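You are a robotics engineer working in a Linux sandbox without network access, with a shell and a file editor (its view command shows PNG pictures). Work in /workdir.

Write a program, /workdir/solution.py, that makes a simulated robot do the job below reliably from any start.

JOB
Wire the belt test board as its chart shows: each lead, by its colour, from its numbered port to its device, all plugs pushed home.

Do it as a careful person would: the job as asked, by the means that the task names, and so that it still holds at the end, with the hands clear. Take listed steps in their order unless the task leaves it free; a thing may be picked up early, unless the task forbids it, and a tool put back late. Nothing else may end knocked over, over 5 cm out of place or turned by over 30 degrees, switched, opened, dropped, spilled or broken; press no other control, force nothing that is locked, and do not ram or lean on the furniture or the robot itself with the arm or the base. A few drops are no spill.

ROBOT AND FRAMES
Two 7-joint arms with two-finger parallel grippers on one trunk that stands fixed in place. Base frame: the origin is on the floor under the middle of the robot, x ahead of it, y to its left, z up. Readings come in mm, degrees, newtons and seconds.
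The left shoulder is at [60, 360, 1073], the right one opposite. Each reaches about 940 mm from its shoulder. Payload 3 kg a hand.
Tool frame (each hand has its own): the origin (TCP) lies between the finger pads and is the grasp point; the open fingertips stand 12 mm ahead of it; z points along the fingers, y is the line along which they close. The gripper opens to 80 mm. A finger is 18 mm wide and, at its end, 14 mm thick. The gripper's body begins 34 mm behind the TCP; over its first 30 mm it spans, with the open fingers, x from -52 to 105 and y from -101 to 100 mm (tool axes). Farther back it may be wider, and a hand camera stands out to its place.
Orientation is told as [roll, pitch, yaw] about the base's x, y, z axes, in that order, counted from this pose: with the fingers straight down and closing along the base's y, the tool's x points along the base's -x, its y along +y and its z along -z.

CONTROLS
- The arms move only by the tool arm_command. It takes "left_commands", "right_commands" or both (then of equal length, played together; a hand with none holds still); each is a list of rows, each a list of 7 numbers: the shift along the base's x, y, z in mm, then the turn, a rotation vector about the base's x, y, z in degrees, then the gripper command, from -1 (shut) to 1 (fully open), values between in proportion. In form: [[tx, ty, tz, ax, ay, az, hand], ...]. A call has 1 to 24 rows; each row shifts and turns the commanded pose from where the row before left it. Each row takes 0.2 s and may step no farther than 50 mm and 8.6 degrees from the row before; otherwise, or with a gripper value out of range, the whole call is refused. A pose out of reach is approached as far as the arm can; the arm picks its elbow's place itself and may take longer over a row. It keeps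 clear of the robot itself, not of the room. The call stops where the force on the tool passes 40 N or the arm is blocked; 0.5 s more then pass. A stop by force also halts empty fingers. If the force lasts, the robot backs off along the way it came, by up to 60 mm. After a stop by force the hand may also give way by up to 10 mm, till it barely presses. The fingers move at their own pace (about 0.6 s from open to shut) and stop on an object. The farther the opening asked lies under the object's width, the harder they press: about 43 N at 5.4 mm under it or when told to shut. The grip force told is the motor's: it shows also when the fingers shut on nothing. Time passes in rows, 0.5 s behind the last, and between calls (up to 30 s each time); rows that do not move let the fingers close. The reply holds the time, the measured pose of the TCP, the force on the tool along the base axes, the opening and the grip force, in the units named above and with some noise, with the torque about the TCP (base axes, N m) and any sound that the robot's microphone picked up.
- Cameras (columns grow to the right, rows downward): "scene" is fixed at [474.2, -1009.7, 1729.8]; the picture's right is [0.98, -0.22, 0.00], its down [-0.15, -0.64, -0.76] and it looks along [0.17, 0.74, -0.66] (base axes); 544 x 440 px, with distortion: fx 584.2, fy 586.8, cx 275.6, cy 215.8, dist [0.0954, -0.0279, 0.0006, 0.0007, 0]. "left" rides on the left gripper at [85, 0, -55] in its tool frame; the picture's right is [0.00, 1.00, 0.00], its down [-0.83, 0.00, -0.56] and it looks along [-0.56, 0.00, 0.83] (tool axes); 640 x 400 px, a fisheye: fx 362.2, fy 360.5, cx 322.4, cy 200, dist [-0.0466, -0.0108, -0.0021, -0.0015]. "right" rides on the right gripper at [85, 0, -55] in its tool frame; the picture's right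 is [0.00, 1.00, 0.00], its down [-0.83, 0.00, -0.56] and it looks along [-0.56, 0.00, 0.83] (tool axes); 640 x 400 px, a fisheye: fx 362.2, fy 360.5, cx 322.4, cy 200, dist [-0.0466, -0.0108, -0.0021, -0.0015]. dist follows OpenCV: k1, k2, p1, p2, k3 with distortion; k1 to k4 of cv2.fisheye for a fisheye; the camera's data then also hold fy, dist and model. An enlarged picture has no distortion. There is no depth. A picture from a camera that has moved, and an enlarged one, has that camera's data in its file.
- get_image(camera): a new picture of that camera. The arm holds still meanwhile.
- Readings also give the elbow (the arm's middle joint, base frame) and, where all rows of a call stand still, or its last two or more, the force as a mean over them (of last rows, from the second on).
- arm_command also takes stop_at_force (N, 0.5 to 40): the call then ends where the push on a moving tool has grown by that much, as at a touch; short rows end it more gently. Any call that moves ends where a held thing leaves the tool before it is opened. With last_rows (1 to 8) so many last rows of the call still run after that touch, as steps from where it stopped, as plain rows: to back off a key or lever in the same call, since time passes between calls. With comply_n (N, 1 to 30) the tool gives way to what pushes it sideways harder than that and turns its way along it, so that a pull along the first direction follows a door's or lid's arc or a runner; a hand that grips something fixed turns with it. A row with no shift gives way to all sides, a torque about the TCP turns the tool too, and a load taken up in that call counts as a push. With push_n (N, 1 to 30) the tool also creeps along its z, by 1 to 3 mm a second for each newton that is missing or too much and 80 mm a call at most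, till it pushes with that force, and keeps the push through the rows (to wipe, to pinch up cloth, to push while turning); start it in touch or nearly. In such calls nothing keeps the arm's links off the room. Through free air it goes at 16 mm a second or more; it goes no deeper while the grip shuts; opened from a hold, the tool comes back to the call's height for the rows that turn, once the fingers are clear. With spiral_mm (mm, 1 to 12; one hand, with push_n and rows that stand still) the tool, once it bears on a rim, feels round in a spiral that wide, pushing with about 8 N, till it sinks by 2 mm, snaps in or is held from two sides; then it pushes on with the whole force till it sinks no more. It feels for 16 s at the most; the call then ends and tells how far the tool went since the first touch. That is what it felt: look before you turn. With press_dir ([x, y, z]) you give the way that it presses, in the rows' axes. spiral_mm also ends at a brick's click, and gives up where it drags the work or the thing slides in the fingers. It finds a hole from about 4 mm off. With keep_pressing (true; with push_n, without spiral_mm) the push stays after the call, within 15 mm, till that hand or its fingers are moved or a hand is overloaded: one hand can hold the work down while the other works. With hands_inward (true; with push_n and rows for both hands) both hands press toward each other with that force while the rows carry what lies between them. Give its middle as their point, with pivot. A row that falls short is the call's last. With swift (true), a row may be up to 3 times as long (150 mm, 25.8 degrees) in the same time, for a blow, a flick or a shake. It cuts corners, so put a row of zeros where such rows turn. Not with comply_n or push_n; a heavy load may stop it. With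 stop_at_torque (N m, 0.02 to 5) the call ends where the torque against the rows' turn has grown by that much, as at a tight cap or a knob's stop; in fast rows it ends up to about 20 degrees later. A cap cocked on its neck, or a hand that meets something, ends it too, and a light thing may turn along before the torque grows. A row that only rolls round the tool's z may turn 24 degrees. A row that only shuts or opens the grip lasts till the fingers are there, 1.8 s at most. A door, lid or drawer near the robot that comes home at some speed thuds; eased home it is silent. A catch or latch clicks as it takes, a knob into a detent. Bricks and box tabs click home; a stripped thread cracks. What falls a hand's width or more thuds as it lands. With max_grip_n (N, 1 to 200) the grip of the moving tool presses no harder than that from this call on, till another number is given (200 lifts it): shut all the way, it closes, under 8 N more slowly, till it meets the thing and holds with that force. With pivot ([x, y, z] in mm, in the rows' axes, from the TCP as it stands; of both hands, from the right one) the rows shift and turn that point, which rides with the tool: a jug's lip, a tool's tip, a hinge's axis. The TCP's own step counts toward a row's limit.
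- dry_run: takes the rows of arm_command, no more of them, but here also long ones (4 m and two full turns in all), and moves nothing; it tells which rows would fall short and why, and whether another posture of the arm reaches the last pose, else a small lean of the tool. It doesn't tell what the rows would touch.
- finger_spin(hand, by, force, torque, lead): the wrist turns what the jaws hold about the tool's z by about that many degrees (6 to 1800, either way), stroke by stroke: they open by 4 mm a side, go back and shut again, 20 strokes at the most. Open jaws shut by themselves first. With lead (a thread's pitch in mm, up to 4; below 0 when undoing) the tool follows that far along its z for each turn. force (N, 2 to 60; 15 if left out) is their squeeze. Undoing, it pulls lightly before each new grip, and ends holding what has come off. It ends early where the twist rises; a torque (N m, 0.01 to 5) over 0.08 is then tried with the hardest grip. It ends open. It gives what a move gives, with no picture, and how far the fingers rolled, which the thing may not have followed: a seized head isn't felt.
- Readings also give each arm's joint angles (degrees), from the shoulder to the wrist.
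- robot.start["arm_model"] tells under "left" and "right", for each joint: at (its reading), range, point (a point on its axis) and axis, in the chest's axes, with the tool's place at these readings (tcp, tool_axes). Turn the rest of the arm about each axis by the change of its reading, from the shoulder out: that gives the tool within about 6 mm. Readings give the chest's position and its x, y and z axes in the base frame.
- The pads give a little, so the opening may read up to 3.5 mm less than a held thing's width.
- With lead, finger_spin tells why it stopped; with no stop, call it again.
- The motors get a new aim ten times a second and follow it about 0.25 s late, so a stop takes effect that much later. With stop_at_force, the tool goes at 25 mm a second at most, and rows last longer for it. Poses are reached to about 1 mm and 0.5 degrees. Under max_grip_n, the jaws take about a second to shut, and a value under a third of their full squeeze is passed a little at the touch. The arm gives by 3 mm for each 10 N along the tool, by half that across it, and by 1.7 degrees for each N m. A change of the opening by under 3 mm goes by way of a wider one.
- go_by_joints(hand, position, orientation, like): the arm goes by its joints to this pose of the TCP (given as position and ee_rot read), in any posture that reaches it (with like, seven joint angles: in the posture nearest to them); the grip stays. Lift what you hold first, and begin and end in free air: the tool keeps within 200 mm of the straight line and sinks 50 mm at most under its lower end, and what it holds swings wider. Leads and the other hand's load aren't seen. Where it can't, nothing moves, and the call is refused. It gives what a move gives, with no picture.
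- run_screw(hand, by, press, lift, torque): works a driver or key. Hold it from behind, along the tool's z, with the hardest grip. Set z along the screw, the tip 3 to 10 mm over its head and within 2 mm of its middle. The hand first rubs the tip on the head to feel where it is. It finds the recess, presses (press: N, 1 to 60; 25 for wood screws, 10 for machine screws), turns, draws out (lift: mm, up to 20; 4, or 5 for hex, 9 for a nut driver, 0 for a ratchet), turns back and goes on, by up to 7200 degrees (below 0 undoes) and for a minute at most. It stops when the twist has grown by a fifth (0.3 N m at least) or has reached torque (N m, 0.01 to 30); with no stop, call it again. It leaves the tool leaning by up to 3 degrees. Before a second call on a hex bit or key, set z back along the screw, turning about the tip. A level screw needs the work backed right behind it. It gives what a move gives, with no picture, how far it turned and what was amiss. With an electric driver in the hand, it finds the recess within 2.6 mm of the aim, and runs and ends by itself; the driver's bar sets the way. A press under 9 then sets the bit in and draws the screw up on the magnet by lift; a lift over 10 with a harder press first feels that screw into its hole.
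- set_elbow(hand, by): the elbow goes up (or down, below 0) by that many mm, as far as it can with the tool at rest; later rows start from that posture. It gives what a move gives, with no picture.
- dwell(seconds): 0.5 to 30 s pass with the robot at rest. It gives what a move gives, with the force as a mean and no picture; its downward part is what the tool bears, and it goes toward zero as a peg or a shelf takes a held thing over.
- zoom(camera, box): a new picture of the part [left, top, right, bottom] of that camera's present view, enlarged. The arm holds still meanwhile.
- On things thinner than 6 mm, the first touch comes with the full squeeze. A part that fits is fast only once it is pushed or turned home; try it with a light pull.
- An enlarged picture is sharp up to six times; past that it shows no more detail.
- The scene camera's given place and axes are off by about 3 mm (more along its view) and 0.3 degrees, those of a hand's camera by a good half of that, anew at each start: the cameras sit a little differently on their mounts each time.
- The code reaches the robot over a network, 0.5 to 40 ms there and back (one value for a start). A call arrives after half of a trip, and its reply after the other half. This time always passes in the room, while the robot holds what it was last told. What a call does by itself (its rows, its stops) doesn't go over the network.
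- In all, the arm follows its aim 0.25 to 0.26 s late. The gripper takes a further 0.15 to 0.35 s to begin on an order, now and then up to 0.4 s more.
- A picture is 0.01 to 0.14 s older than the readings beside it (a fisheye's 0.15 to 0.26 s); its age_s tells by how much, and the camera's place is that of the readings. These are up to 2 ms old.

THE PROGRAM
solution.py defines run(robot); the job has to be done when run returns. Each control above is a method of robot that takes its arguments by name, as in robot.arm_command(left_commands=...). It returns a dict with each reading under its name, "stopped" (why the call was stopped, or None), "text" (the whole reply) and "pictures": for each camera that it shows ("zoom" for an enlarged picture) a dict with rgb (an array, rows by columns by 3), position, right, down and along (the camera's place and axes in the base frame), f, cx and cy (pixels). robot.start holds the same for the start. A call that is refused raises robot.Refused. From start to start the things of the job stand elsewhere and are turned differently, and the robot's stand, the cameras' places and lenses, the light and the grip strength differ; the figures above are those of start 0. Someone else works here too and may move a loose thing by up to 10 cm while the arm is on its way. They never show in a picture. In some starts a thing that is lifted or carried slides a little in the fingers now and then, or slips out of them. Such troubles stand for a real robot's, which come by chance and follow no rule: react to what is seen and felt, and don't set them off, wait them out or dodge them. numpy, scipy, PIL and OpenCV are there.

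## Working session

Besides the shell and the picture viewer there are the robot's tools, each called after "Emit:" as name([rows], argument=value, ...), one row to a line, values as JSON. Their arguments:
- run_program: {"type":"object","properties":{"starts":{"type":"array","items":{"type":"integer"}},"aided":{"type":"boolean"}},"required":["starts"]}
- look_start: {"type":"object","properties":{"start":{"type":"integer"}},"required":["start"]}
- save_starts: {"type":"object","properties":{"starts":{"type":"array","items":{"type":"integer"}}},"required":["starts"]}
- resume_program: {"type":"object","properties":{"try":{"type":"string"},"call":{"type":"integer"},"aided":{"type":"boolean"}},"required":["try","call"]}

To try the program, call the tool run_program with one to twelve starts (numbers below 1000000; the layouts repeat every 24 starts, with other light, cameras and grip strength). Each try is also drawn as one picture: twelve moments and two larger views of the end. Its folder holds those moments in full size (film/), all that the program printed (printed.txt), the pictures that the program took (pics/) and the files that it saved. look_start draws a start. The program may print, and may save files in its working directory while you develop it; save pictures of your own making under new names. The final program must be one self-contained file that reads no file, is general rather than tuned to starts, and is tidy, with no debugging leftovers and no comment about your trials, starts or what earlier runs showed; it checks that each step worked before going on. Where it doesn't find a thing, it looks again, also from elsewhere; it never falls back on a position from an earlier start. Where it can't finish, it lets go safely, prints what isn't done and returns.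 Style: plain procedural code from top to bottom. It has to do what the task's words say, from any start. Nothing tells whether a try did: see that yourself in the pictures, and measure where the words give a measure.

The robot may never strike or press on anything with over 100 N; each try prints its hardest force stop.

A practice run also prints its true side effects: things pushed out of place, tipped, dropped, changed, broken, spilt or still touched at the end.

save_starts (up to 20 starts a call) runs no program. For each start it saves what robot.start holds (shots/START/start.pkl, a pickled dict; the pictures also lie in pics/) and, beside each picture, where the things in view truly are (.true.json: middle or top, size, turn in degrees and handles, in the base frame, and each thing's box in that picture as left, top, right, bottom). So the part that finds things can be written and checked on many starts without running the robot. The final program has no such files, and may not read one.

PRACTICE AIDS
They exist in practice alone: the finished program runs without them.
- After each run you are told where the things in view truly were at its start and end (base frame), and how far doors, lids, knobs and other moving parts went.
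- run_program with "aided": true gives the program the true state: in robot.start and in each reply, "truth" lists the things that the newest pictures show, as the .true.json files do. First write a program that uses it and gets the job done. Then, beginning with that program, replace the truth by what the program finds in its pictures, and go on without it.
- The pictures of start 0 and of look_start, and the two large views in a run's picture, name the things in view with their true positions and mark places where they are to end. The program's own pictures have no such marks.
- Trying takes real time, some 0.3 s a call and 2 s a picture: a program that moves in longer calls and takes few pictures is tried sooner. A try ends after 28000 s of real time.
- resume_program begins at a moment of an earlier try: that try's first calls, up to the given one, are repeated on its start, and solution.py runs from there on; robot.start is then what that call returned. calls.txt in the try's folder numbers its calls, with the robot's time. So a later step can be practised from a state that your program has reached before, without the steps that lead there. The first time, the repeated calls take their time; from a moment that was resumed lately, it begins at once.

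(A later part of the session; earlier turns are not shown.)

View /workdir/v/a.png

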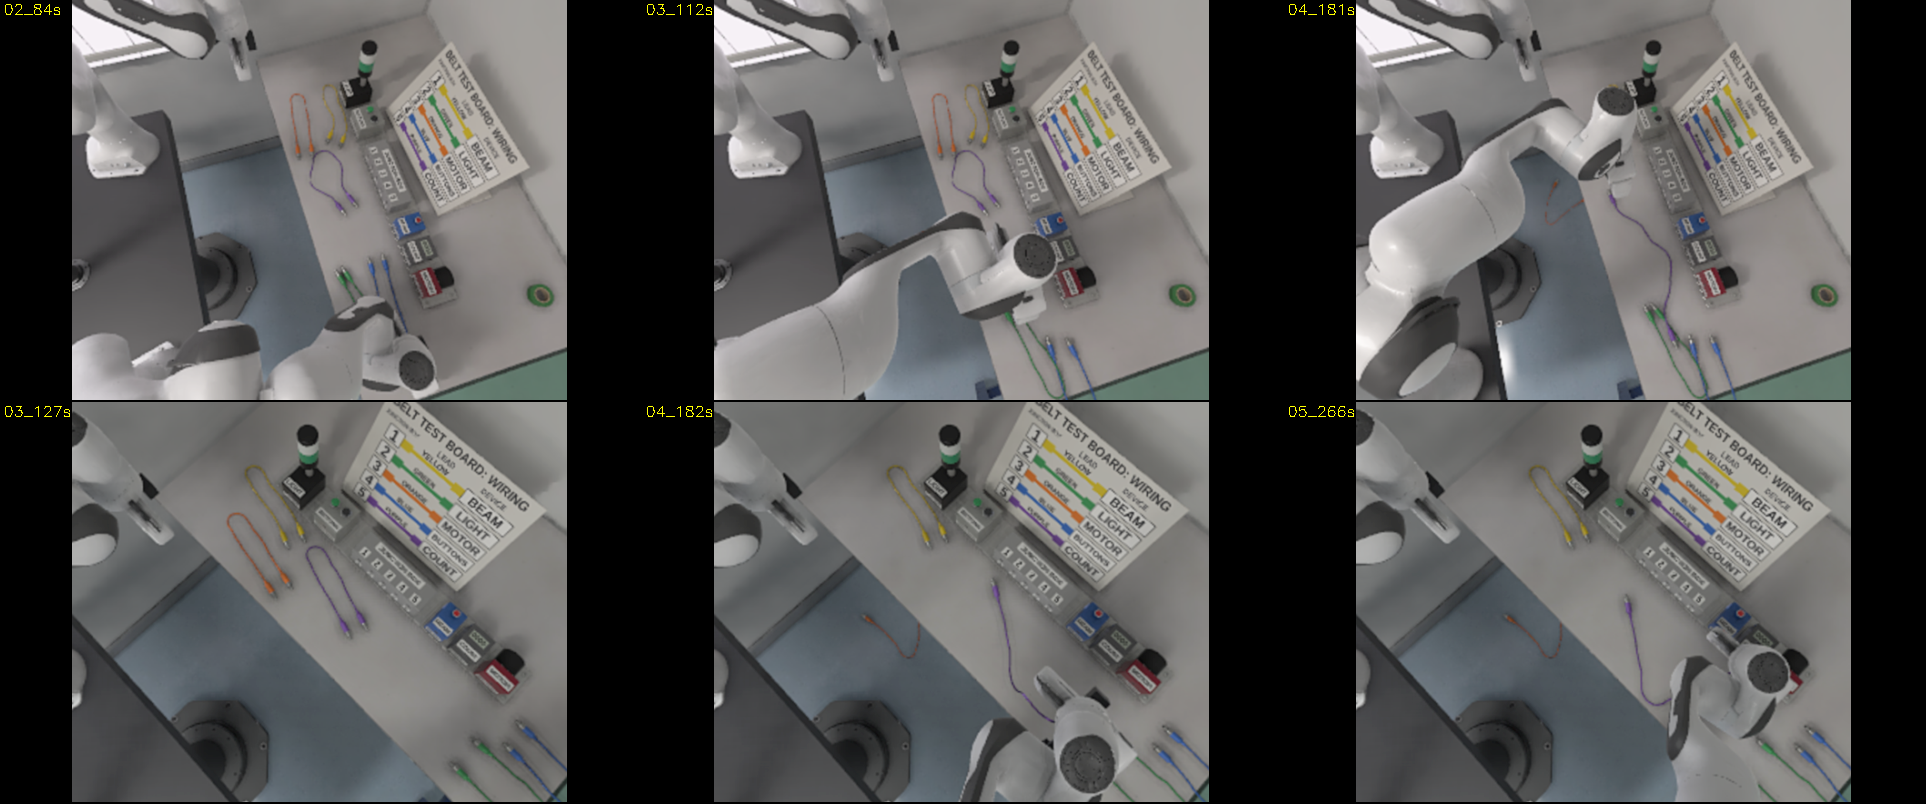

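View /workdir/v/b.png

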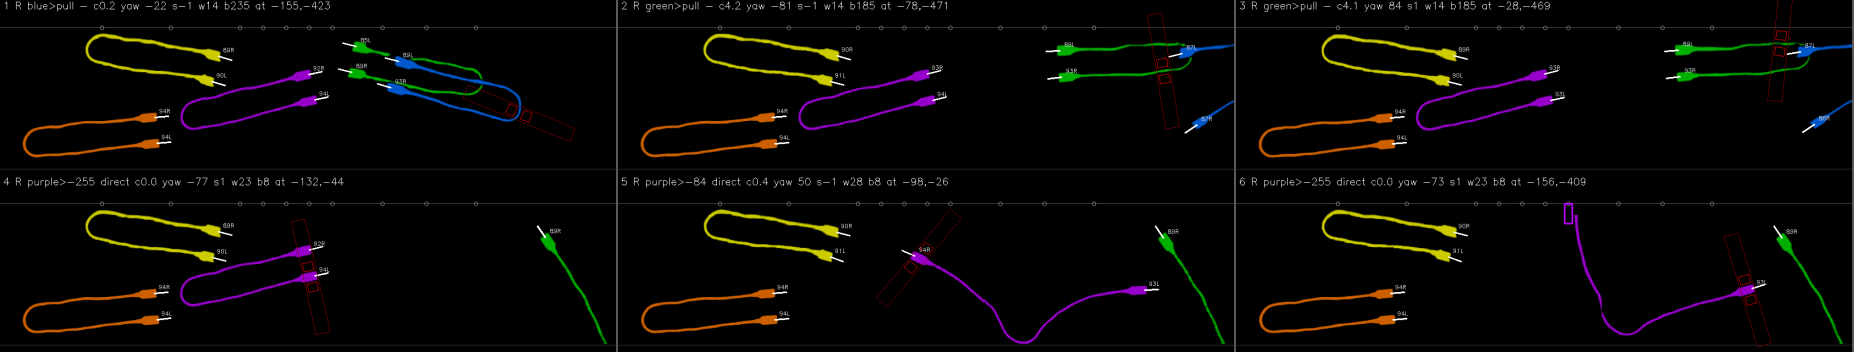

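```bash
cd /workdir; cp -r src src_v9; wc -l src/*; cat src/a_base.py src/b_board.py
```

```text
  286 src/a_base.py
   66 src/b_board.py
  180 src/c_calib.py
  230 src/d_survey.py
  412 src/e_plan.py
  293 src/f_handle.py
   91 src/g_run.py
 1558 total
"""Wires the belt test board as its chart shows.

The program finds the board, calibrates the hand cameras on its sockets and reads the chart.
From then on it works in the board frame: origin on the bench under the middle port, x into the
board, y to the left, z up. Lengths are in mm, angles in degrees.
"""
from itertools import product
from types import SimpleNamespace as Record

import cv2
import numpy as np
from scipy import ndimage, optimize
from scipy.spatial.transform import Rotation

HANDS = ("left", "right")
SIDE = {"left": 1, "right": -1}
OTHER = {"left": "right", "right": "left"}
SHOULDER = np.array([60.0, 360.0, 1073.0])
ARM_LENGTH = 706.0
WRIST_RANGE = (-195.0, 112.0)
POSTURE = (0.0, 7.0, 5.0, 121.0, 0.0, 54.0)
SETTLE = 5

# The leads' colours, as hue and saturation.
SHADES = {"orange": (21, 0.76), "yellow": (51, 0.77), "green": (135, 0.58), "blue": (221, 0.69),
          "purple": (266, 0.50)}
COLOURS = tuple(SHADES)

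# The board.
PORTS = 5
PORT_PITCH = 42.0
SOCKET_Z = 52.0
HOLE_RADIUS = 4.4
LABEL_Z = (12.5, 32.5)
FACE_STEP = 0.5
BOX_HEIGHT = 90.0
PLATE_RIM = 75.0
BENCH_DEPTH = 254
BENCH_SIDE = 600
HAND_ROOM = {1: 585.0, -1: 840.0}

# A plug, by distance from its middle toward its tip.
PLUG_RADIUS = 7.5
PLUG_TIP = 25.5
PIN_LENGTH = 11.0
PLUG_OUTLINE = ((3.7, 7.5), (-21.5, 7.5), (-25.5, 4.9), (-25.6, 4.1), (-35.5, 3.0))
CABLE_RADIUS = 2.2
HALF_LEAD = 235.0
SEATED_X = PIN_LENGTH - PLUG_TIP

# Handling.
GRIP_BACK = 8.0
LEAN = 10.0
GRASP_Z = 14.0
LOOK_Z = 115.0
CARRY_Z = 88.0
DRAG_Z = 32.0
TOW_X = -95.0
TOW_Z = 495.0
TOW_LEAN = 40.0
REST_X = -155.0
TAUT_X = -30.0
TAUT_SPAN = 520.0
PUSH_FORCE = 20.0
SNAG_FORCE = 4.0
HOME_WITHIN = 1.2
PULL_LANES = {-55.0: 100.0, -145.0: 30.0}
SURVEY_SHIFTS = (0.0, 70.0, -70.0, 130.0, -130.0)
RELAY_COST = 5.0
FAIR_GRASP = 6.0
WORST_GRASP = 9.0
NO_WAY = 1000.0
MOST_TURNS = 70


from dbg import DEBUG


class GiveUp(Exception):
    """The job can't go on."""


# ---------------------------------------------------------------- geometry

def unit(v):
    return v / np.linalg.norm(v, axis=-1, keepdims=True)


def wrap(angle):
    return (angle + 180.0) % 360.0 - 180.0


def heading(yaw):
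    """The level unit vector at that angle."""
    a = np.radians(yaw)
    return np.stack([np.cos(a), np.sin(a), np.zeros_like(a)], -1)


def direction(vectors):
    """The angle in which vectors point, seen from above."""
    return np.degrees(np.arctan2(vectors[..., 1], vectors[..., 0]))


def at_height(place, z):
    return np.array([place[0], place[1], z], float)


def turn_z(yaw):
    return Rotation.from_euler("z", yaw, degrees=True).as_matrix()


def tool_axes(yaw, lean, roll=0.0):
    """The tool's axes as columns. The hand faces along yaw, leans back by lean and to its right by roll."""
    turn = Rotation.from_euler("yxz", [-lean, roll, yaw], degrees=True)
    return turn.as_matrix() @ np.diag([-1.0, 1.0, -1.0])


def project(pic, points):
    """Pixels of points in a hand camera's picture."""
    q = (np.asarray(points, float) - pic.position) @ pic.axes.T
    if pic.dist is None:
        scale = 1.0 / np.maximum(q[..., 2], 1e-3)
    else:
        r = np.hypot(q[..., 0], q[..., 1]) + 1e-9
        t = np.arctan2(r, q[..., 2])
        scale = t * np.polyval([*pic.dist[::-1], 1.0], np.minimum(t, 1.1) ** 2) / r
    return q[..., :2] * scale[..., None] * pic.focal + pic.centre


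def rays(pic, pixels):
    """Unit lines of sight through pixels."""
    xy = (np.asarray(pixels, float) - pic.centre) / pic.focal
    r = np.linalg.norm(xy, axis=-1, keepdims=True) + 1e-9
    t = np.arctan(r)
    if pic.dist is not None:
        for _ in range(20):
            t = r / np.polyval([*pic.dist[::-1], 1.0], np.minimum(t, 1.1) ** 2)
    return np.concatenate([xy / r * np.sin(t), np.cos(t)], -1) @ pic.axes


def sample(image, pixels):
    """The image's values at a 2D array of pixels; zero outside it."""
    uv = np.clip(pixels, -9999, 9999).astype(np.float32)
    return cv2.remap(image, uv[..., 0], uv[..., 1], cv2.INTER_LINEAR)


def face_points(ys, zs):
    """A grid of points on the board's front plane, a row for each z."""
    y, z = np.meshgrid(ys, zs)
    return np.stack([np.zeros_like(y), y, z], -1)


def likeness(a, b):
    """The correlation of two arrays."""
    a, b = a - a.mean(), b - b.mean()
    return float((a * b).sum() / (np.linalg.norm(a) * np.linalg.norm(b) + 1e-9))


# ---------------------------------------------------------------- arms and cameras

def new_job(robot):
    """All that the program knows. Until the board is found, its frame is the base frame."""
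    return Record(robot=robot, reading=robot.start, origin=np.zeros(3), board_yaw=0.0, wiring=None, touch_z=None,
                  grip={hand: 1.0 for hand in HANDS}, mount={hand: np.zeros(6) for hand in HANDS}, white={},
                  plugged={colour: [] for colour in COLOURS}, lanes={colour: [] for colour in COLOURS},
                  shifts={colour: [] for colour in COLOURS}, bends={colour: 1 for colour in COLOURS},
                  misses=[], laid=[])


def to_board(job, point):
    return (np.asarray(point, float) - job.origin) @ turn_z(job.board_yaw)


def bearing(job, hand, place):
    """The direction of a place from the hand's shoulder, and its level distance."""
    away = (place - to_board(job, SHOULDER * [1, SIDE[hand], 1]))[..., :2]
    return direction(away), np.linalg.norm(away, axis=-1)


def pose(job, hand):
    """The hand's place and its (yaw, lean, roll); the yaw is counted on past half a turn with the wrist."""
    place = to_board(job, job.reading[hand + "_position"])
    turn = Rotation.from_euler("xyz", job.reading[hand + "_ee_rot"], degrees=True)
    pitch, roll, yaw = turn.as_euler("yxz", degrees=True)
    wound = SIDE[hand] * job.reading[hand + "_joint angles"][6] + bearing(job, hand, place)[0]
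    return place, np.array([wound + wrap(yaw - job.board_yaw - wound), -pitch, roll])


def force(job, hand):
    return np.array(job.reading[hand + "_force"]) @ turn_z(job.board_yaw)


def gap(job, hand):
    return job.reading[hand + "_finger_gap"]


def play(job, hand, steps, **options):
    """Plays steps (shift and turn, board axes). Returns whether they ran to their end."""
    to_base = turn_z(job.board_yaw)
    rows = [[*map(float, to_base @ s[:3]), *map(float, to_base @ s[3:]), job.grip[hand]]
            for s in np.asarray(steps, float)]
    for first in range(0, len(rows), 24):
        aim = job.reading[hand + "_position"] + np.sum(rows[first:first + 24], 0)[:3]
        job.reading = job.robot.arm_command(**{hand + "_commands": rows[first:first + 24]}, **options)
        if job.reading["stopped"] or np.linalg.norm(job.reading[hand + "_position"] - aim) > 25:
            DEBUG("short", short=job.reading)
            return False
    return True


def steps_through(job, hand, waypoints, step):
    """Steps from the hand's pose through waypoints (place, yaw, lean and perhaps roll)."""
    place, angles = pose(job, hand)
    steps = []
    for target, *attitude in waypoints:
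        shift, turn = target - place, np.array([*attitude, 0.0][:3]) - angles
        count = int(max(1, np.ceil(np.linalg.norm(shift) / step),
                        np.ceil(np.abs(turn).sum() / min(8.0, 3.0 + step / 7))))
        for i in range(count):
            change = tool_axes(*(angles + turn * (i + 1) / count)) @ tool_axes(*(angles + turn * i / count)).T
            steps.append([*(shift / count), *Rotation.from_matrix(change).as_rotvec(degrees=True)])
        place, angles = place + shift, angles + turn
    return steps


def move(job, hand, waypoints, step=45.0, rest=0, **options):
    """Goes through waypoints, then stands still for rest rows. Returns whether it got there."""
    ran = play(job, hand, steps_through(job, hand, waypoints, step) + [np.zeros(6)] * rest, **options)
    return ran and np.linalg.norm(pose(job, hand)[0] - waypoints[-1][0]) < 12


def trim(job, hand, place, yaw, lean, roll=0.0, within=0.35):
    """Takes out what a move has left of its error."""
    for _ in range(4):
        now, angles = pose(job, hand)
        if np.linalg.norm(place - now) < within and np.abs(angles - [yaw, lean, roll]).max() < 0.35:
            break
        if not move(job, hand, [(place, yaw, lean, roll)], step=10.0):
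            return False
    return True


def is_twisted(job, hand):
    """Whether the upper arm has turned so far about itself that the elbow may swing out."""
    return abs(job.reading[hand + "_joint angles"][2]) > 30


def take_posture(job, hand, yaw):
    """Turns the hand to a yaw on the spot, by the joints, and leaves the arm in its ordinary posture.

    Left to itself, the arm shares a turn among its joints and swings its elbow out."""
    now_yaw, lean, roll = pose(job, hand)[1]
    joints = job.reading[hand + "_joint angles"]
    turn = Rotation.from_euler("yxz", [-lean, roll, yaw + job.board_yaw], degrees=True)
    try:
        job.reading = job.robot.go_by_joints(hand=hand, position=list(job.reading[hand + "_position"]),
                                             orientation=turn.as_euler("xyz", degrees=True).tolist(),
                                             like=[*POSTURE, float(joints[6] + SIDE[hand] * (yaw - now_yaw))])
        DEBUG("unwind", hand, np.round(joints), np.round(job.reading[hand + "_joint angles"]), job.reading["stopped"])
    except job.robot.Refused as refusal:
        print("The arm keeps its posture:", refusal)


def placed(job, shot, mount):
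    """A picture from the robot with its camera in the board frame, corrected by mount."""
    axes = np.array([shot["right"], shot["down"], shot["along"]], float) @ turn_z(job.board_yaw)
    return Record(rgb=shot["rgb"], grey=shot.get("grey"), position=to_board(job, shot["position"]) + mount[:3] @ axes,
                  axes=Rotation.from_rotvec(mount[3:], degrees=True).as_matrix() @ axes,
                  focal=np.array([shot["f"], shot.get("fy", shot["f"])]),
                  centre=np.array([shot["cx"], shot["cy"]]),
                  dist=shot["dist"] if shot.get("model") == "fisheye" else None)


def shoot(job, hand, box=None):
    """A new picture as the robot gives it, enlarged if a box is named."""
    if box is None:
        shot = job.robot.get_image(camera=hand)["pictures"][hand]
    else:
        shot = job.robot.zoom(camera=hand, box=[int(b) for b in box])["pictures"]["zoom"]
    return dict(shot, hand=hand, grey=shot["rgb"].astype(np.float32).mean(-1))


def look(job, hand, box=None):
    return placed(job, shoot(job, hand, box), job.mount[hand])


# ---------------------------------------------------------------- finding the board

def dark_spots(grey):
    """Middles of small, round, solid dark spots."""
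    smooth = cv2.GaussianBlur(grey, (0, 0), 0.8)
    around = cv2.morphologyEx(smooth, cv2.MORPH_CLOSE, np.ones((21, 21), np.uint8))
    _, _, stats, middles = cv2.connectedComponentsWithStats((smooth < 0.62 * around).astype(np.uint8))
    width, height, area = stats[:, 2], stats[:, 3], stats[:, 4]
    good = (area >= 8) & (area < 420) & (area > 0.6 * width * height)
    good &= np.maximum(width, height) < 2.5 * np.minimum(width, height)
    return middles[good]


def find_ports(pic):
    """The middle port's place and the board's yaw, from the row of holes over number labels."""
    spots = dark_spots(pic.grey)
    lines = rays(pic, spots)
    level = lines / np.maximum(-lines[:, 2:], 1e-3)
    offsets = (PORTS // 2 - np.arange(PORTS)) * PORT_PITCH
    grid = face_points(np.arange(-100.0, 101), np.arange(-42.0, 14))
    aside = np.abs(grid[..., 1, None] - offsets).min(-1)
    height = grid[..., 2] + SOCKET_Z
    pattern = 0.5 * ((aside < 10) & (height > LABEL_Z[0]) & (height < LABEL_Z[1]))
    pattern -= np.hypot(aside, grid[..., 2]) < HOLE_RADIUS
    best, best_score = None, 0.45
    for first in level:
        for last in level:
            span = first - last
            if span[1] <= 1.5 * abs(span[0]):
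                continue
            drop = np.ptp(offsets) / np.linalg.norm(span)
            if not 40 < drop < 450:
                continue
            middle = pic.position + drop * (first + last) / 2
            holes = project(pic, middle + offsets[:, None] * unit(span))
            if np.linalg.norm(holes[:, None] - spots, axis=-1).min(1).max() > 2.0:
                continue
            yaw = np.degrees(np.arctan2(-span[0], span[1]))
            score = likeness(pattern, sample(pic.grey, project(pic, middle + grid @ turn_z(yaw).T)))
            if score > best_score:
                best, best_score = (middle, yaw), score
    return best


def locate_board(job):
    """Looks for the junction box from one place after another and takes up the board frame."""
    for hand, place, lean in (("left", (600, 30, 950), 25), ("right", (600, -30, 950), 25),
                              ("left", (600, 160, 980), 25), ("right", (600, -160, 980), 25),
                              ("left", (520, 60, 1020), 20), ("right", (520, -60, 1020), 20)):
        move(job, hand, [(np.array(place, float), 0.0, lean)], rest=2)
        found = find_ports(look(job, hand))
        if found:
            job.origin, job.board_yaw = found[0] - [0, 0, SOCKET_Z], found[1]
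            return hand
        park(job, hand)
    raise GiveUp("the junction box wasn't found")


def park(job, hand):
    """Takes the hand up and out of the other one's way."""
    rest = to_board(job, [480.0, 380.0 * SIDE[hand], 1000.0])
    place, (yaw, lean, _) = pose(job, hand)
    if np.linalg.norm(place - rest) > 30:
        move(job, hand, [(at_height(place, max(place[2], rest[2] - 110)), yaw, lean), (rest, 0.0, 0.0)])
```

```bash
cd /workdir; cat src/c_calib.py src/d_survey.py
```

```text
# ---------------------------------------------------------------- sockets and calibration

def find_holes(pic, ys, zs):
    """Socket holes in a part of the board's front plane, as (y, z, pixels to the mm)."""
    pixels = project(pic, face_points(ys, zs))
    face = np.log(sample(pic.grey, pixels) + 6.0)
    r = np.hypot(*np.mgrid[-14:15, -14:15]) * FACE_STEP
    ring = np.exp(-((r - HOLE_RADIUS - 0.7) / 0.7) ** 2)
    disc = np.exp(-((r - HOLE_RADIUS + 1.3) / 0.9) ** 2)
    score = cv2.filter2D(face, -1, ring / ring.sum() - disc / disc.sum())
    sharpness = np.minimum(*(np.linalg.norm(np.gradient(pixels, axis=a), axis=-1) for a in (0, 1))) / FACE_STEP
    peaks = (score == ndimage.maximum_filter(score, 31)) & (score > 0.15) & (sharpness > 0.6)
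    peaks &= ((pixels > 12) & (pixels < np.array(pic.grey.shape[::-1]) - 12)).all(-1)
    holes = []
    for i, j in np.argwhere(peaks[14:-14, 14:-14]) + 14:
        hole = face[i - 14:i + 15, j - 14:j + 15][r < HOLE_RADIUS + 1.2]
        if likeness(hole, hole[::-1]) > 0.8:
            dy, dz = (FACE_STEP * (a - c) / (2 * (a - 2 * b + c))
                      for a, b, c in (score[i, j - 1:j + 2], score[i - 1:i + 2, j]))
            holes.append((ys[j] + dy, zs[i] + dz, sharpness[i, j]))
    return holes


def adjust(job, shots):
    """Fits the board frame, the sockets and the cameras' mounts to all holes seen in the shots."""
    seen = []
    for index, shot in enumerate(shots):
        pic = placed(job, shot, job.mount[shot["hand"]])
        for y, z, sharpness in find_holes(pic, np.arange(-480.0, 480, FACE_STEP),
                                          SOCKET_Z + np.arange(-14.0, 14, FACE_STEP)):
            seen.append((y, index, project(pic, [0.0, y, z]), sharpness))
    seen.sort(key=lambda sight: sight[0])
    if len(seen) < 4 * PORTS:
        raise GiveUp("the sockets weren't seen well enough")
    which = np.cumsum(np.diff([sight[0] for sight in seen], prepend=seen[0][0]) > 6)
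    guess = ndimage.median([sight[0] for sight in seen], which, np.unique(which))
    ports = np.round(guess / PORT_PITCH) * PORT_PITCH
    is_port = (np.abs(guess) < PORTS / 2 * PORT_PITCH) & (np.abs(guess - ports) < 6)

    def misses(x):
        ys = np.where(is_port, ports, guess + x[16:])
        points = face_points(ys, [SOCKET_Z])[0] @ turn_z(x[15]).T + x[12:15]
        pics = [placed(job, shot, x[:6] if shot["hand"] == "left" else x[6:12]) for shot in shots]
        pixels = [project(pics[index], points[k]) - pixel for (_, index, pixel, _), k in zip(seen, which)]
        return np.concatenate([np.ravel(pixels) / 0.35, x[:12] / np.tile(np.repeat([1.5, 0.2], 3), 2), x[12:] / 30])

    x = optimize.least_squares(misses, np.zeros(16 + len(guess)), loss="soft_l1", f_scale=2.0).x
    job.mount = {"left": x[:6], "right": x[6:12]}
    job.origin = job.origin + turn_z(job.board_yaw) @ x[12:15]
    job.board_yaw += x[15]
    job.sockets = []
    for k, y in enumerate(np.where(is_port, ports, guess + x[16:])):
        sights = sorted((sight for sight, own in zip(seen, which) if own == k), key=lambda sight: -sight[3])
        grid = face_points(y - np.arange(-44.0, 44), np.arange(LABEL_Z[1] + 2, LABEL_Z[0] - 2, -1))
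        pics = [placed(job, shots[sight[1]], job.mount[shots[sight[1]]["hand"]]) for sight in sights[:2]]
        job.sockets.append(Record(y=y, is_port=is_port[k], labels=[sample(p.grey, project(p, grid)) for p in pics]))


def bench_colour(pic):
    """The colour in which the camera shows the bare bench."""
    x, y = np.meshgrid(np.arange(-150.0, -30, 3), pic.position[1] + np.arange(-90.0, 90, 3))
    colour = np.median(sample(pic.rgb, project(pic, np.stack([x, y, 0 * x], -1))), axis=(0, 1))
    return (colour / colour.mean()).astype(np.float32)


def hue_masks(pic, white):
    """For each lead colour, how well the pixels show it, from 0 to 1."""
    hue, saturation, value = cv2.split(cv2.cvtColor(pic.rgb.astype(np.float32) / white, cv2.COLOR_RGB2HSV))
    lit = np.clip((value - 10) / 8, 0, 1)
    return {colour: lit * np.clip((17 - np.abs(wrap(hue - own))) / 4, 0, 1)
            * np.clip((saturation / full - 0.35) / 0.4, 0, 1) for colour, (own, full) in SHADES.items()}


# ---------------------------------------------------------------- the chart

def colour_bars(mask):
    """The left and right ends of the longest level bars in a mask."""
    _, labels, stats, _ = cv2.connectedComponentsWithStats((mask > 0.5).astype(np.uint8))
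    bars = []
    for label in 1 + np.argsort(-stats[1:, 2])[:3]:
        rows, columns = np.nonzero(labels == label)
        if np.ptp(columns) > 50:
            line = np.polyfit(columns, rows, 1)
            if abs(line[0]) < 0.6 and np.ptp(rows - np.polyval(line, columns)) < np.ptp(columns) / 4:
                bars.append(np.array([[x, np.polyval(line, x)] for x in (columns.min(), columns.max())]))
    return bars


def lettering(field):
    """The part of a chart's field that its lettering fills, without the frame."""
    ink = (field < 0.72 * np.percentile(field, 80)).astype(np.uint8)
    _, _, stats, middles = cv2.connectedComponentsWithStats(ink)
    left, top, width, height, area = stats.T
    letters = (height > 0.22 * len(field)) & (height < 0.68 * len(field)) & (area > 0.22 * width * height)
    letters &= (width > 3) & (np.abs(middles[:, 1] - len(field) / 2) < 0.15 * len(field))
    if not letters.any():
        return None
    return field[top[letters].min() - 2:(top + height)[letters].max() + 2,
                 max(left[letters].min() - 2, 0):(left + width)[letters].max() + 2]


def chart_rows(pic, white):
    """For each colour, the lettering to the left and to the right of its bar on the chart."""
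    upright = Record(rgb=pic.rgb[::-1, ::-1])
    grey = np.ascontiguousarray(pic.grey[::-1, ::-1])
    masks = hue_masks(upright, white)
    layout = np.array([[x, 60.0 * row] for row in range(len(COLOURS)) for x in (0.0, 240.0)])
    for bars in product(*(colour_bars(masks[colour]) for colour in COLOURS)):
        order = np.argsort([bar[:, 1].mean() for bar in bars])
        ends = np.concatenate([bars[k] for k in order])
        warp = cv2.findHomography(layout, ends)[0]
        if warp is None or np.abs(cv2.perspectiveTransform(layout[None], warp)[0] - ends).max() > 4:
            continue
        rows = {}
        for row, k in enumerate(order):
            fields = [np.stack(np.meshgrid(np.arange(*span), 60.0 * row + np.arange(-28, 28)), -1)
                     for span in ((-64.0, -8), (246.0, 398))]
            rows[COLOURS[k]] = [lettering(sample(grey, cv2.perspectiveTransform(field, warp))) for field in fields]
        return rows
    return None


def label_match(text, socket):
    """How well lettering from the chart fits the label under a socket."""
    best = 0.0
    if text is None:
        return best
    for height, stretch in product(range(11, 19), np.geomspace(0.8, 1.25, 9)):
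        width = int(round(height * stretch * text.shape[1] / text.shape[0]))
        scaled = cv2.resize(text, (width, height), interpolation=cv2.INTER_AREA)
        for label in socket.labels:
            first = (label.shape[1] - width) // 2 - 3
            if first >= 0:
                fits = cv2.matchTemplate(label[:, first:first + width + 6], scaled, cv2.TM_CCOEFF_NORMED)
                best = max(best, fits.max())
    return best


def match_chart(job, rows):
    """Each colour's port and device, or None where the labels don't clearly answer to the chart.

    One hidden entry in a column is the socket that the others leave over."""
    wiring = {colour: [] for colour in COLOURS}
    for column, is_port in enumerate((True, False)):
        sockets = [socket for socket in job.sockets if socket.is_port == is_port]
        if len(sockets) < len(COLOURS):
            return None
        scores = np.array([[label_match(rows[colour][column], socket) for socket in sockets] for colour in COLOURS])
        order = optimize.linear_sum_assignment(-scores)[1]
        clear = scores[range(len(COLOURS)), order] >= np.maximum(scores.max(1), 0.6)
        if clear.sum() < len(COLOURS) - (len(sockets) == len(COLOURS)):
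            return None
        for colour, k in zip(COLOURS, order):
            wiring[colour].append(sockets[k].y)
        DEBUG("chart scores", scores.max(1).round(2), np.sort(scores, 1)[:, -2].round(2))
    return wiring


def study_board(job):
    """Calibrates on the sockets and reads the chart, from further places while anything is unclear."""
    shots, charts = [], []
    for shift, rise in ((0, 0), (-50, 25), (60, 50)):
        for hand in HANDS:
            side = SIDE[hand]
            park(job, OTHER[hand])
            for x, y, z, yaw, lean in ((-95, 280, 160, 0, 28), (-100, 330, 115, -15, 15), (-85, 200, 115, -35, 10),
                                       (-85, 130, 115, 35, 10), (-80, 40, 115, 0, 20), (-140, 70, 190, 0, 20)):
                move(job, hand, [(np.array([x, side * (y + shift), z + rise], float), side * yaw, lean)], rest=SETTLE)
                shots.append(shoot(job, hand))
            job.white[hand] = bench_colour(placed(job, shots[-1], job.mount[hand]))
            move(job, hand, [(np.array([-95.0, side * (30 + 1.6 * shift), 370 + 1.5 * rise]), 0.0, 28.0)], rest=2)
            charts.append(chart_rows(look(job, hand, (120, 0, 520, 400)), job.white[hand]))
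        adjust(job, shots)
        for rows in filter(None, charts):
            job.wiring = match_chart(job, rows)
            if job.wiring:
                return
    raise GiveUp("the chart couldn't be matched to the board's labels")


# ---------------------------------------------------------------- seeing the leads

# The bench before and beside the board is mapped on a grid of points 1 mm apart.
MAP = np.mgrid[-BENCH_DEPTH:50, -BENCH_SIDE:BENCH_SIDE, 0:1][..., 0].transpose(1, 2, 0).astype(float)


def cell(points):
    """The map's row and column at points; beyond the map, those of its rim."""
    return tuple(np.clip(np.rint(points[..., k] - MAP[0, 0, k]), 0, MAP.shape[k] - 1).astype(int) for k in (0, 1))


def spread(places, yaws, ahead, aside):
    """For each place and yaw, the points that lie so far ahead of it and to its left."""
    yaws = np.asarray(yaws, float)[..., None]
    return (np.asarray(places)[..., None, :] + heading(yaws) * np.asarray(ahead)[..., None]
            + heading(yaws + 90) * np.asarray(aside)[..., None])


def patch(ahead, aside):
    """All pairs of the two ranges, as two flat arrays."""
    return [grid.ravel() for grid in np.meshgrid(ahead, aside)]


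def plug_radius(along):
    return np.interp(along, *np.transpose(PLUG_OUTLINE[::-1]))


def seated_plugs(job):
    """The colour and socket of each plug that is in, from left to right."""
    return sorted(((colour, y) for colour in COLOURS for y in job.plugged[colour]), key=lambda plug: -plug[1])


def open_sockets(job, colour):
    return [y for y in job.wiring[colour] if y not in job.plugged[colour]]


def past_sockets(job, y):
    """How far y lies beyond the outermost sockets."""
    ys = [socket.y for socket in job.sockets]
    return np.maximum(min(ys) - y, y - max(ys))


def paint(job, masks, hand, pic, part):
    """Brings a part of the leads' maps up to date from a picture.

    Near the board a finished lead hangs in the air; it is marked wherever it may be."""
    points = MAP[part]
    by_board = past_sockets(job, points[:, 1]) < PLATE_RIM
    heights = np.outer(by_board * np.clip(0.5 * (points[:, 0] + 150), 0, 45), [0, 0, 1])
    pixels = [project(pic, points + [0, 0, 6.0] + share * heights) for share in (0, 0.33, 0.66, 1)]
    in_view = ((pixels[0] > 2) & (pixels[0] < np.array(pic.grey.shape[::-1]) - 3)).all(-1)
    on_board = by_board & (points[:, 0] >= -6)
    for colour, mask in hue_masks(pic, job.white[hand]).items():
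        for y in job.plugged[colour]:
            ends = face_points([y - 10, y + 10], SOCKET_Z + np.array([-10.0, 10])).reshape(-1, 3)
            outline = project(pic, np.concatenate([ends, ends - [48, 0, 0]])).astype(np.int32)
            cv2.fillConvexPoly(mask, cv2.convexHull(outline), 0)
        shown = np.max([ndimage.map_coordinates(mask, at.T[::-1], order=1)
                        for at in (pixels[:1] if open_sockets(job, colour) else pixels)], 0)
        masks[colour][part] = np.where(in_view, shown, masks[colour][part]) * ~on_board


def all_but(masks, colour):
    return np.max([masks[other] for other in COLOURS if other != colour], 0)


def find_plugs(masks, colour, count):
    """Up to count loose plugs of a colour, the clearest first."""
    own, others = cv2.GaussianBlur(masks[colour], (0, 0), 0.8), all_but(masks, colour)
    along, aside = patch(np.arange(-38.0, 12, 1.5), np.arange(-12.0, 12.1, 1.5))
    depth = np.minimum(plug_radius(along) + 0.5 - np.abs(aside), PLUG_OUTLINE[0][0] + 1.0 - along)
    weight = np.clip(depth / 2.5, -1, 1) * (depth > -6)
    along, aside, weight = along[weight != 0], aside[weight != 0], weight[weight != 0]

    def best_fit(place, yaws, shifts):
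        places = spread(place, yaws, *shifts)
        at = cell(places[:, :, None, :2] + spread(np.zeros(3), yaws, along, aside)[:, None, :, :2])
        scores = (2 * own[at] - 1 + 1.4 * others[at] * (weight > 0)) @ weight / np.abs(weight).sum()
        k, j = np.unravel_index(scores.argmax(), scores.shape)
        return Record(colour=colour, place=places[k, j], yaw=yaws[k], score=scores[k, j])

    thickness = cv2.distanceTransform((own > 0.5).astype(np.uint8), cv2.DIST_L2, 5)
    found = []
    while thickness.max() > 4.2 and len(found) < 10:
        row, column = np.unravel_index(thickness.argmax(), thickness.shape)
        cv2.circle(thickness, (int(column), int(row)), 14, 0, -1)
        rough = best_fit(MAP[row, column], np.arange(-180.0, 180, 8), patch(np.arange(-2.0, 21, 2), [-2.0, 0, 2]))
        found.append(best_fit(rough.place, rough.yaw + np.arange(-9.0, 10, 1.5),
                              patch(np.arange(-2.0, 3), np.arange(-2.1, 2.2, 0.7))))
    plugs = []
    for plug in sorted(found, key=lambda plug: -plug.score):
        body = plug.place - 9 * heading(plug.yaw)
        if plug.score > 0.5 and all(np.linalg.norm(body - (p.place - 9 * heading(p.yaw))) > 12 for p in plugs):
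            plugs.append(plug)
    return plugs[:count]


def joined(mask):
    """A lead's map in black and white, with the places joined where it leaves the map and comes back."""
    own = (mask > 0.4).astype(np.uint8)
    for rim in (own[0], own[:, 0], own[:, -1]):
        rim[:] = np.maximum.accumulate(rim) & np.maximum.accumulate(rim[::-1])[::-1]
    return own


def times_covered(mask):
    """How many times other things lie across a lead."""
    areas = cv2.connectedComponentsWithStats(cv2.dilate(joined(mask), np.ones((2, 2), np.uint8)))[2][1:, 4]
    return max(int((areas > 50).sum()) - 1, 0)


def cable_distance(masks, colour, start):
    """A map of the distance along a lead from start; it bridges places where something covers the lead."""
    own = joined(masks[colour])
    covered = (all_but(masks, colour) > 0.2) & (cv2.dilate(own, np.ones((31, 31), np.uint8)) > 0)
    way = cv2.dilate(own | covered, np.ones((5, 5), np.uint8))
    rows, columns = np.nonzero(own)
    reached, steps = np.zeros_like(own), np.zeros(own.shape, np.uint16)
    if len(rows):
        nearest = np.argmin(np.hypot(rows - cell(start)[0], columns - cell(start)[1]))
        reached[rows[nearest], columns[nearest]] = 1
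    shapes = [cv2.getStructuringElement(shape, (3, 3)) for shape in (cv2.MORPH_CROSS, cv2.MORPH_RECT)]
    for step in range(int(2 * HALF_LEAD) + 40):
        steps += reached
        reached = cv2.dilate(reached, shapes[step % 2]) & way
    return np.where((steps > 0) & (masks[colour] > 0.4), steps.max() - steps.astype(float), np.inf)


def loose_plugs(job, masks, colour):
    """A lead's plugs that are still to be plugged in.

    Each comes with the distances along its cable, the hinge in the middle of the lead and the side to which
    the lead bends there."""
    count = len(open_sockets(job, colour))
    plugs = find_plugs(masks, colour, count) if count else []
    for plug in plugs:
        plug.distance = cable_distance(masks, colour, plug.place)
        off_middle = np.abs(plug.distance - HALF_LEAD)
        plug.hinge = MAP[off_middle <= off_middle.min() + 8].mean(0)
        ends = [other.place for other in plugs if other is not plug] or [MAP[masks[colour] > 0.4].mean(0)]
        plug.side = 1 if np.cross(plug.hinge - plug.place, ends[0] - plug.hinge)[2] < 0 else -1
    return plugs


def plug_depth(pic, pixels, middle, axis):
    """How deep each pixel's line of sight cuts into a plug's coloured part; below zero it passes by."""
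    along = np.unique([*np.arange(-35.5, 3.7, 2.0), *np.transpose(PLUG_OUTLINE)[0]])
    lines, offset = rays(pic, pixels), pic.position - middle
    reach = (along - offset @ axis) / (lines @ axis)[:, None]
    off_axis = offset + reach[..., None] * lines[:, None] - along[:, None] * axis
    return (plug_radius(along) - np.linalg.norm(off_axis, axis=-1)).max(1)


def fit_plug(job, hand, colour, pic, expected, yaw, doubt):
    """The middle and axis of a plug in a close picture, or None.

    doubt tells how far it may be off the expected pose: in x, y, z, pitch and yaw."""
    mask = cv2.GaussianBlur(hue_masks(pic, job.white[hand])[colour], (0, 0), 2.0)
    pixels = np.stack(patch(np.arange(120, mask.shape[1] - 120, 6), np.arange(3, mask.shape[0], 6)), -1)
    shown = mask[pixels[:, 1], pixels[:, 0]]

    def plug(x):
        return expected + x[:3], tool_axes(yaw + x[4], x[3]) @ [-1.0, 0, 0]

    def before_cable(x):
        middle, axis = plug(x)
        tail, front = project(pic, [middle + (PLUG_OUTLINE[-1][0] + 3) * axis, middle])
        return (pixels - tail) @ (front - tail) > 0

    def misses(x, softness, near):
        fill = 0.5 + 0.5 * np.tanh(plug_depth(pic, pixels[near], *plug(x)) / softness)
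        return np.concatenate([fill - shown[near], x / doubt])

    x = np.zeros(5)
    for softness, band in ((1.5, 9.0), (0.7, 3.0), (0.35, 1.5)):
        near = (np.abs(plug_depth(pic, pixels, *plug(x))) < band) & before_cable(x)
        x = optimize.least_squares(misses, x, args=(softness, near), loss="soft_l1", f_scale=0.3,
                                   xtol=1e-3, ftol=1e-4).x
    depth = plug_depth(pic, pixels, *plug(x))
    inside, outside = shown[depth > 0.7], shown[(depth < -0.7) & (depth > -2.5) & before_cable(x)]
    contrast = inside.mean() - outside.mean() if len(inside) and len(outside) else 0.0
    DEBUG("fit", x.round(2), round(contrast, 2), held=(pic, pixels, depth))
    return plug(x) if contrast > 0.6 else None


def held_plug(job, hand, colour):
    """The middle and axis of the plug that the hand holds toward the board, or None."""
    place, (yaw, _, roll) = pose(job, hand)
    expected = place + tool_axes(yaw, 0.0, roll) @ [4 - GRIP_BACK, 0, GRASP_Z - PLUG_RADIUS]
    return fit_plug(job, hand, colour, look(job, hand, (215, 190, 425, 400)), expected, yaw, [12, 2, 6, 2, 3])


def short_of_home(job, colour, socket):
    """How far a plug stands out of its socket, seen from close by; None if it isn't in it."""
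    hand = server(job, socket)
    park(job, OTHER[hand])
    home = np.array([SEATED_X, socket, SOCKET_Z])
    grip_width(job, hand, 80)
    travel(job, hand, np.array([-45.0, socket, LOOK_Z + 10]), 0.0, rest=SETTLE)
    plug = fit_plug(job, hand, colour, look(job, hand, (240, 110, 400, 270)), home, 0.0, [6, 0.2, 0.02, 3, 3])
    DEBUG("inspect", colour, round(socket), plug and round(home[0] - plug[0][0], 2), truth=(job, colour, socket))
    return home[0] - plug[0][0] if plug and home[0] - plug[0][0] < PIN_LENGTH - 2 else None


def survey(job, first, shift):
    """Maps the leads from above and strikes off plugs that have come out of their sockets.

    The first hand looks at the middle and at its side, the other at its own."""
    park(job, OTHER[first])
    views = []
    for hand, aside in ((first, 0.0), (first, 290.0), (OTHER[first], 290.0)):
        aside = SIDE[hand] * aside + shift
        travel(job, hand, np.array([-180.0, aside, 250]), 0.0, -3.0, rest=2)
        views.append((hand, aside, look(job, hand)))
        if is_twisted(job, hand):
            take_posture(job, hand, 0.0)
    for colour, socket in seated_plugs(job):
        hand, _, pic = min(views, key=lambda view: abs(view[1] - socket))
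        body = project(pic, spread([SEATED_X, socket, SOCKET_Z], 0.0, *patch(range(-18, -3, 2), range(-3, 4, 2))))
        shown = hue_masks(Record(rgb=sample(pic.rgb, body[None])), job.white[hand])[colour].mean()
        DEBUG("seated", colour, round(socket), round(shown, 2), truth=(job, colour, socket))
        if shown < 0.5 and short_of_home(job, colour, socket) is None:
            job.plugged[colour].remove(socket)
    masks = {colour: np.zeros(MAP.shape[:2], np.float32) for colour in COLOURS}
    nearest = np.argmin([np.abs(MAP[..., 1] - aside) for _, aside, _ in views], 0)
    for k, (hand, _, pic) in enumerate(views):
        paint(job, masks, hand, pic, nearest == k)
    return masks
```

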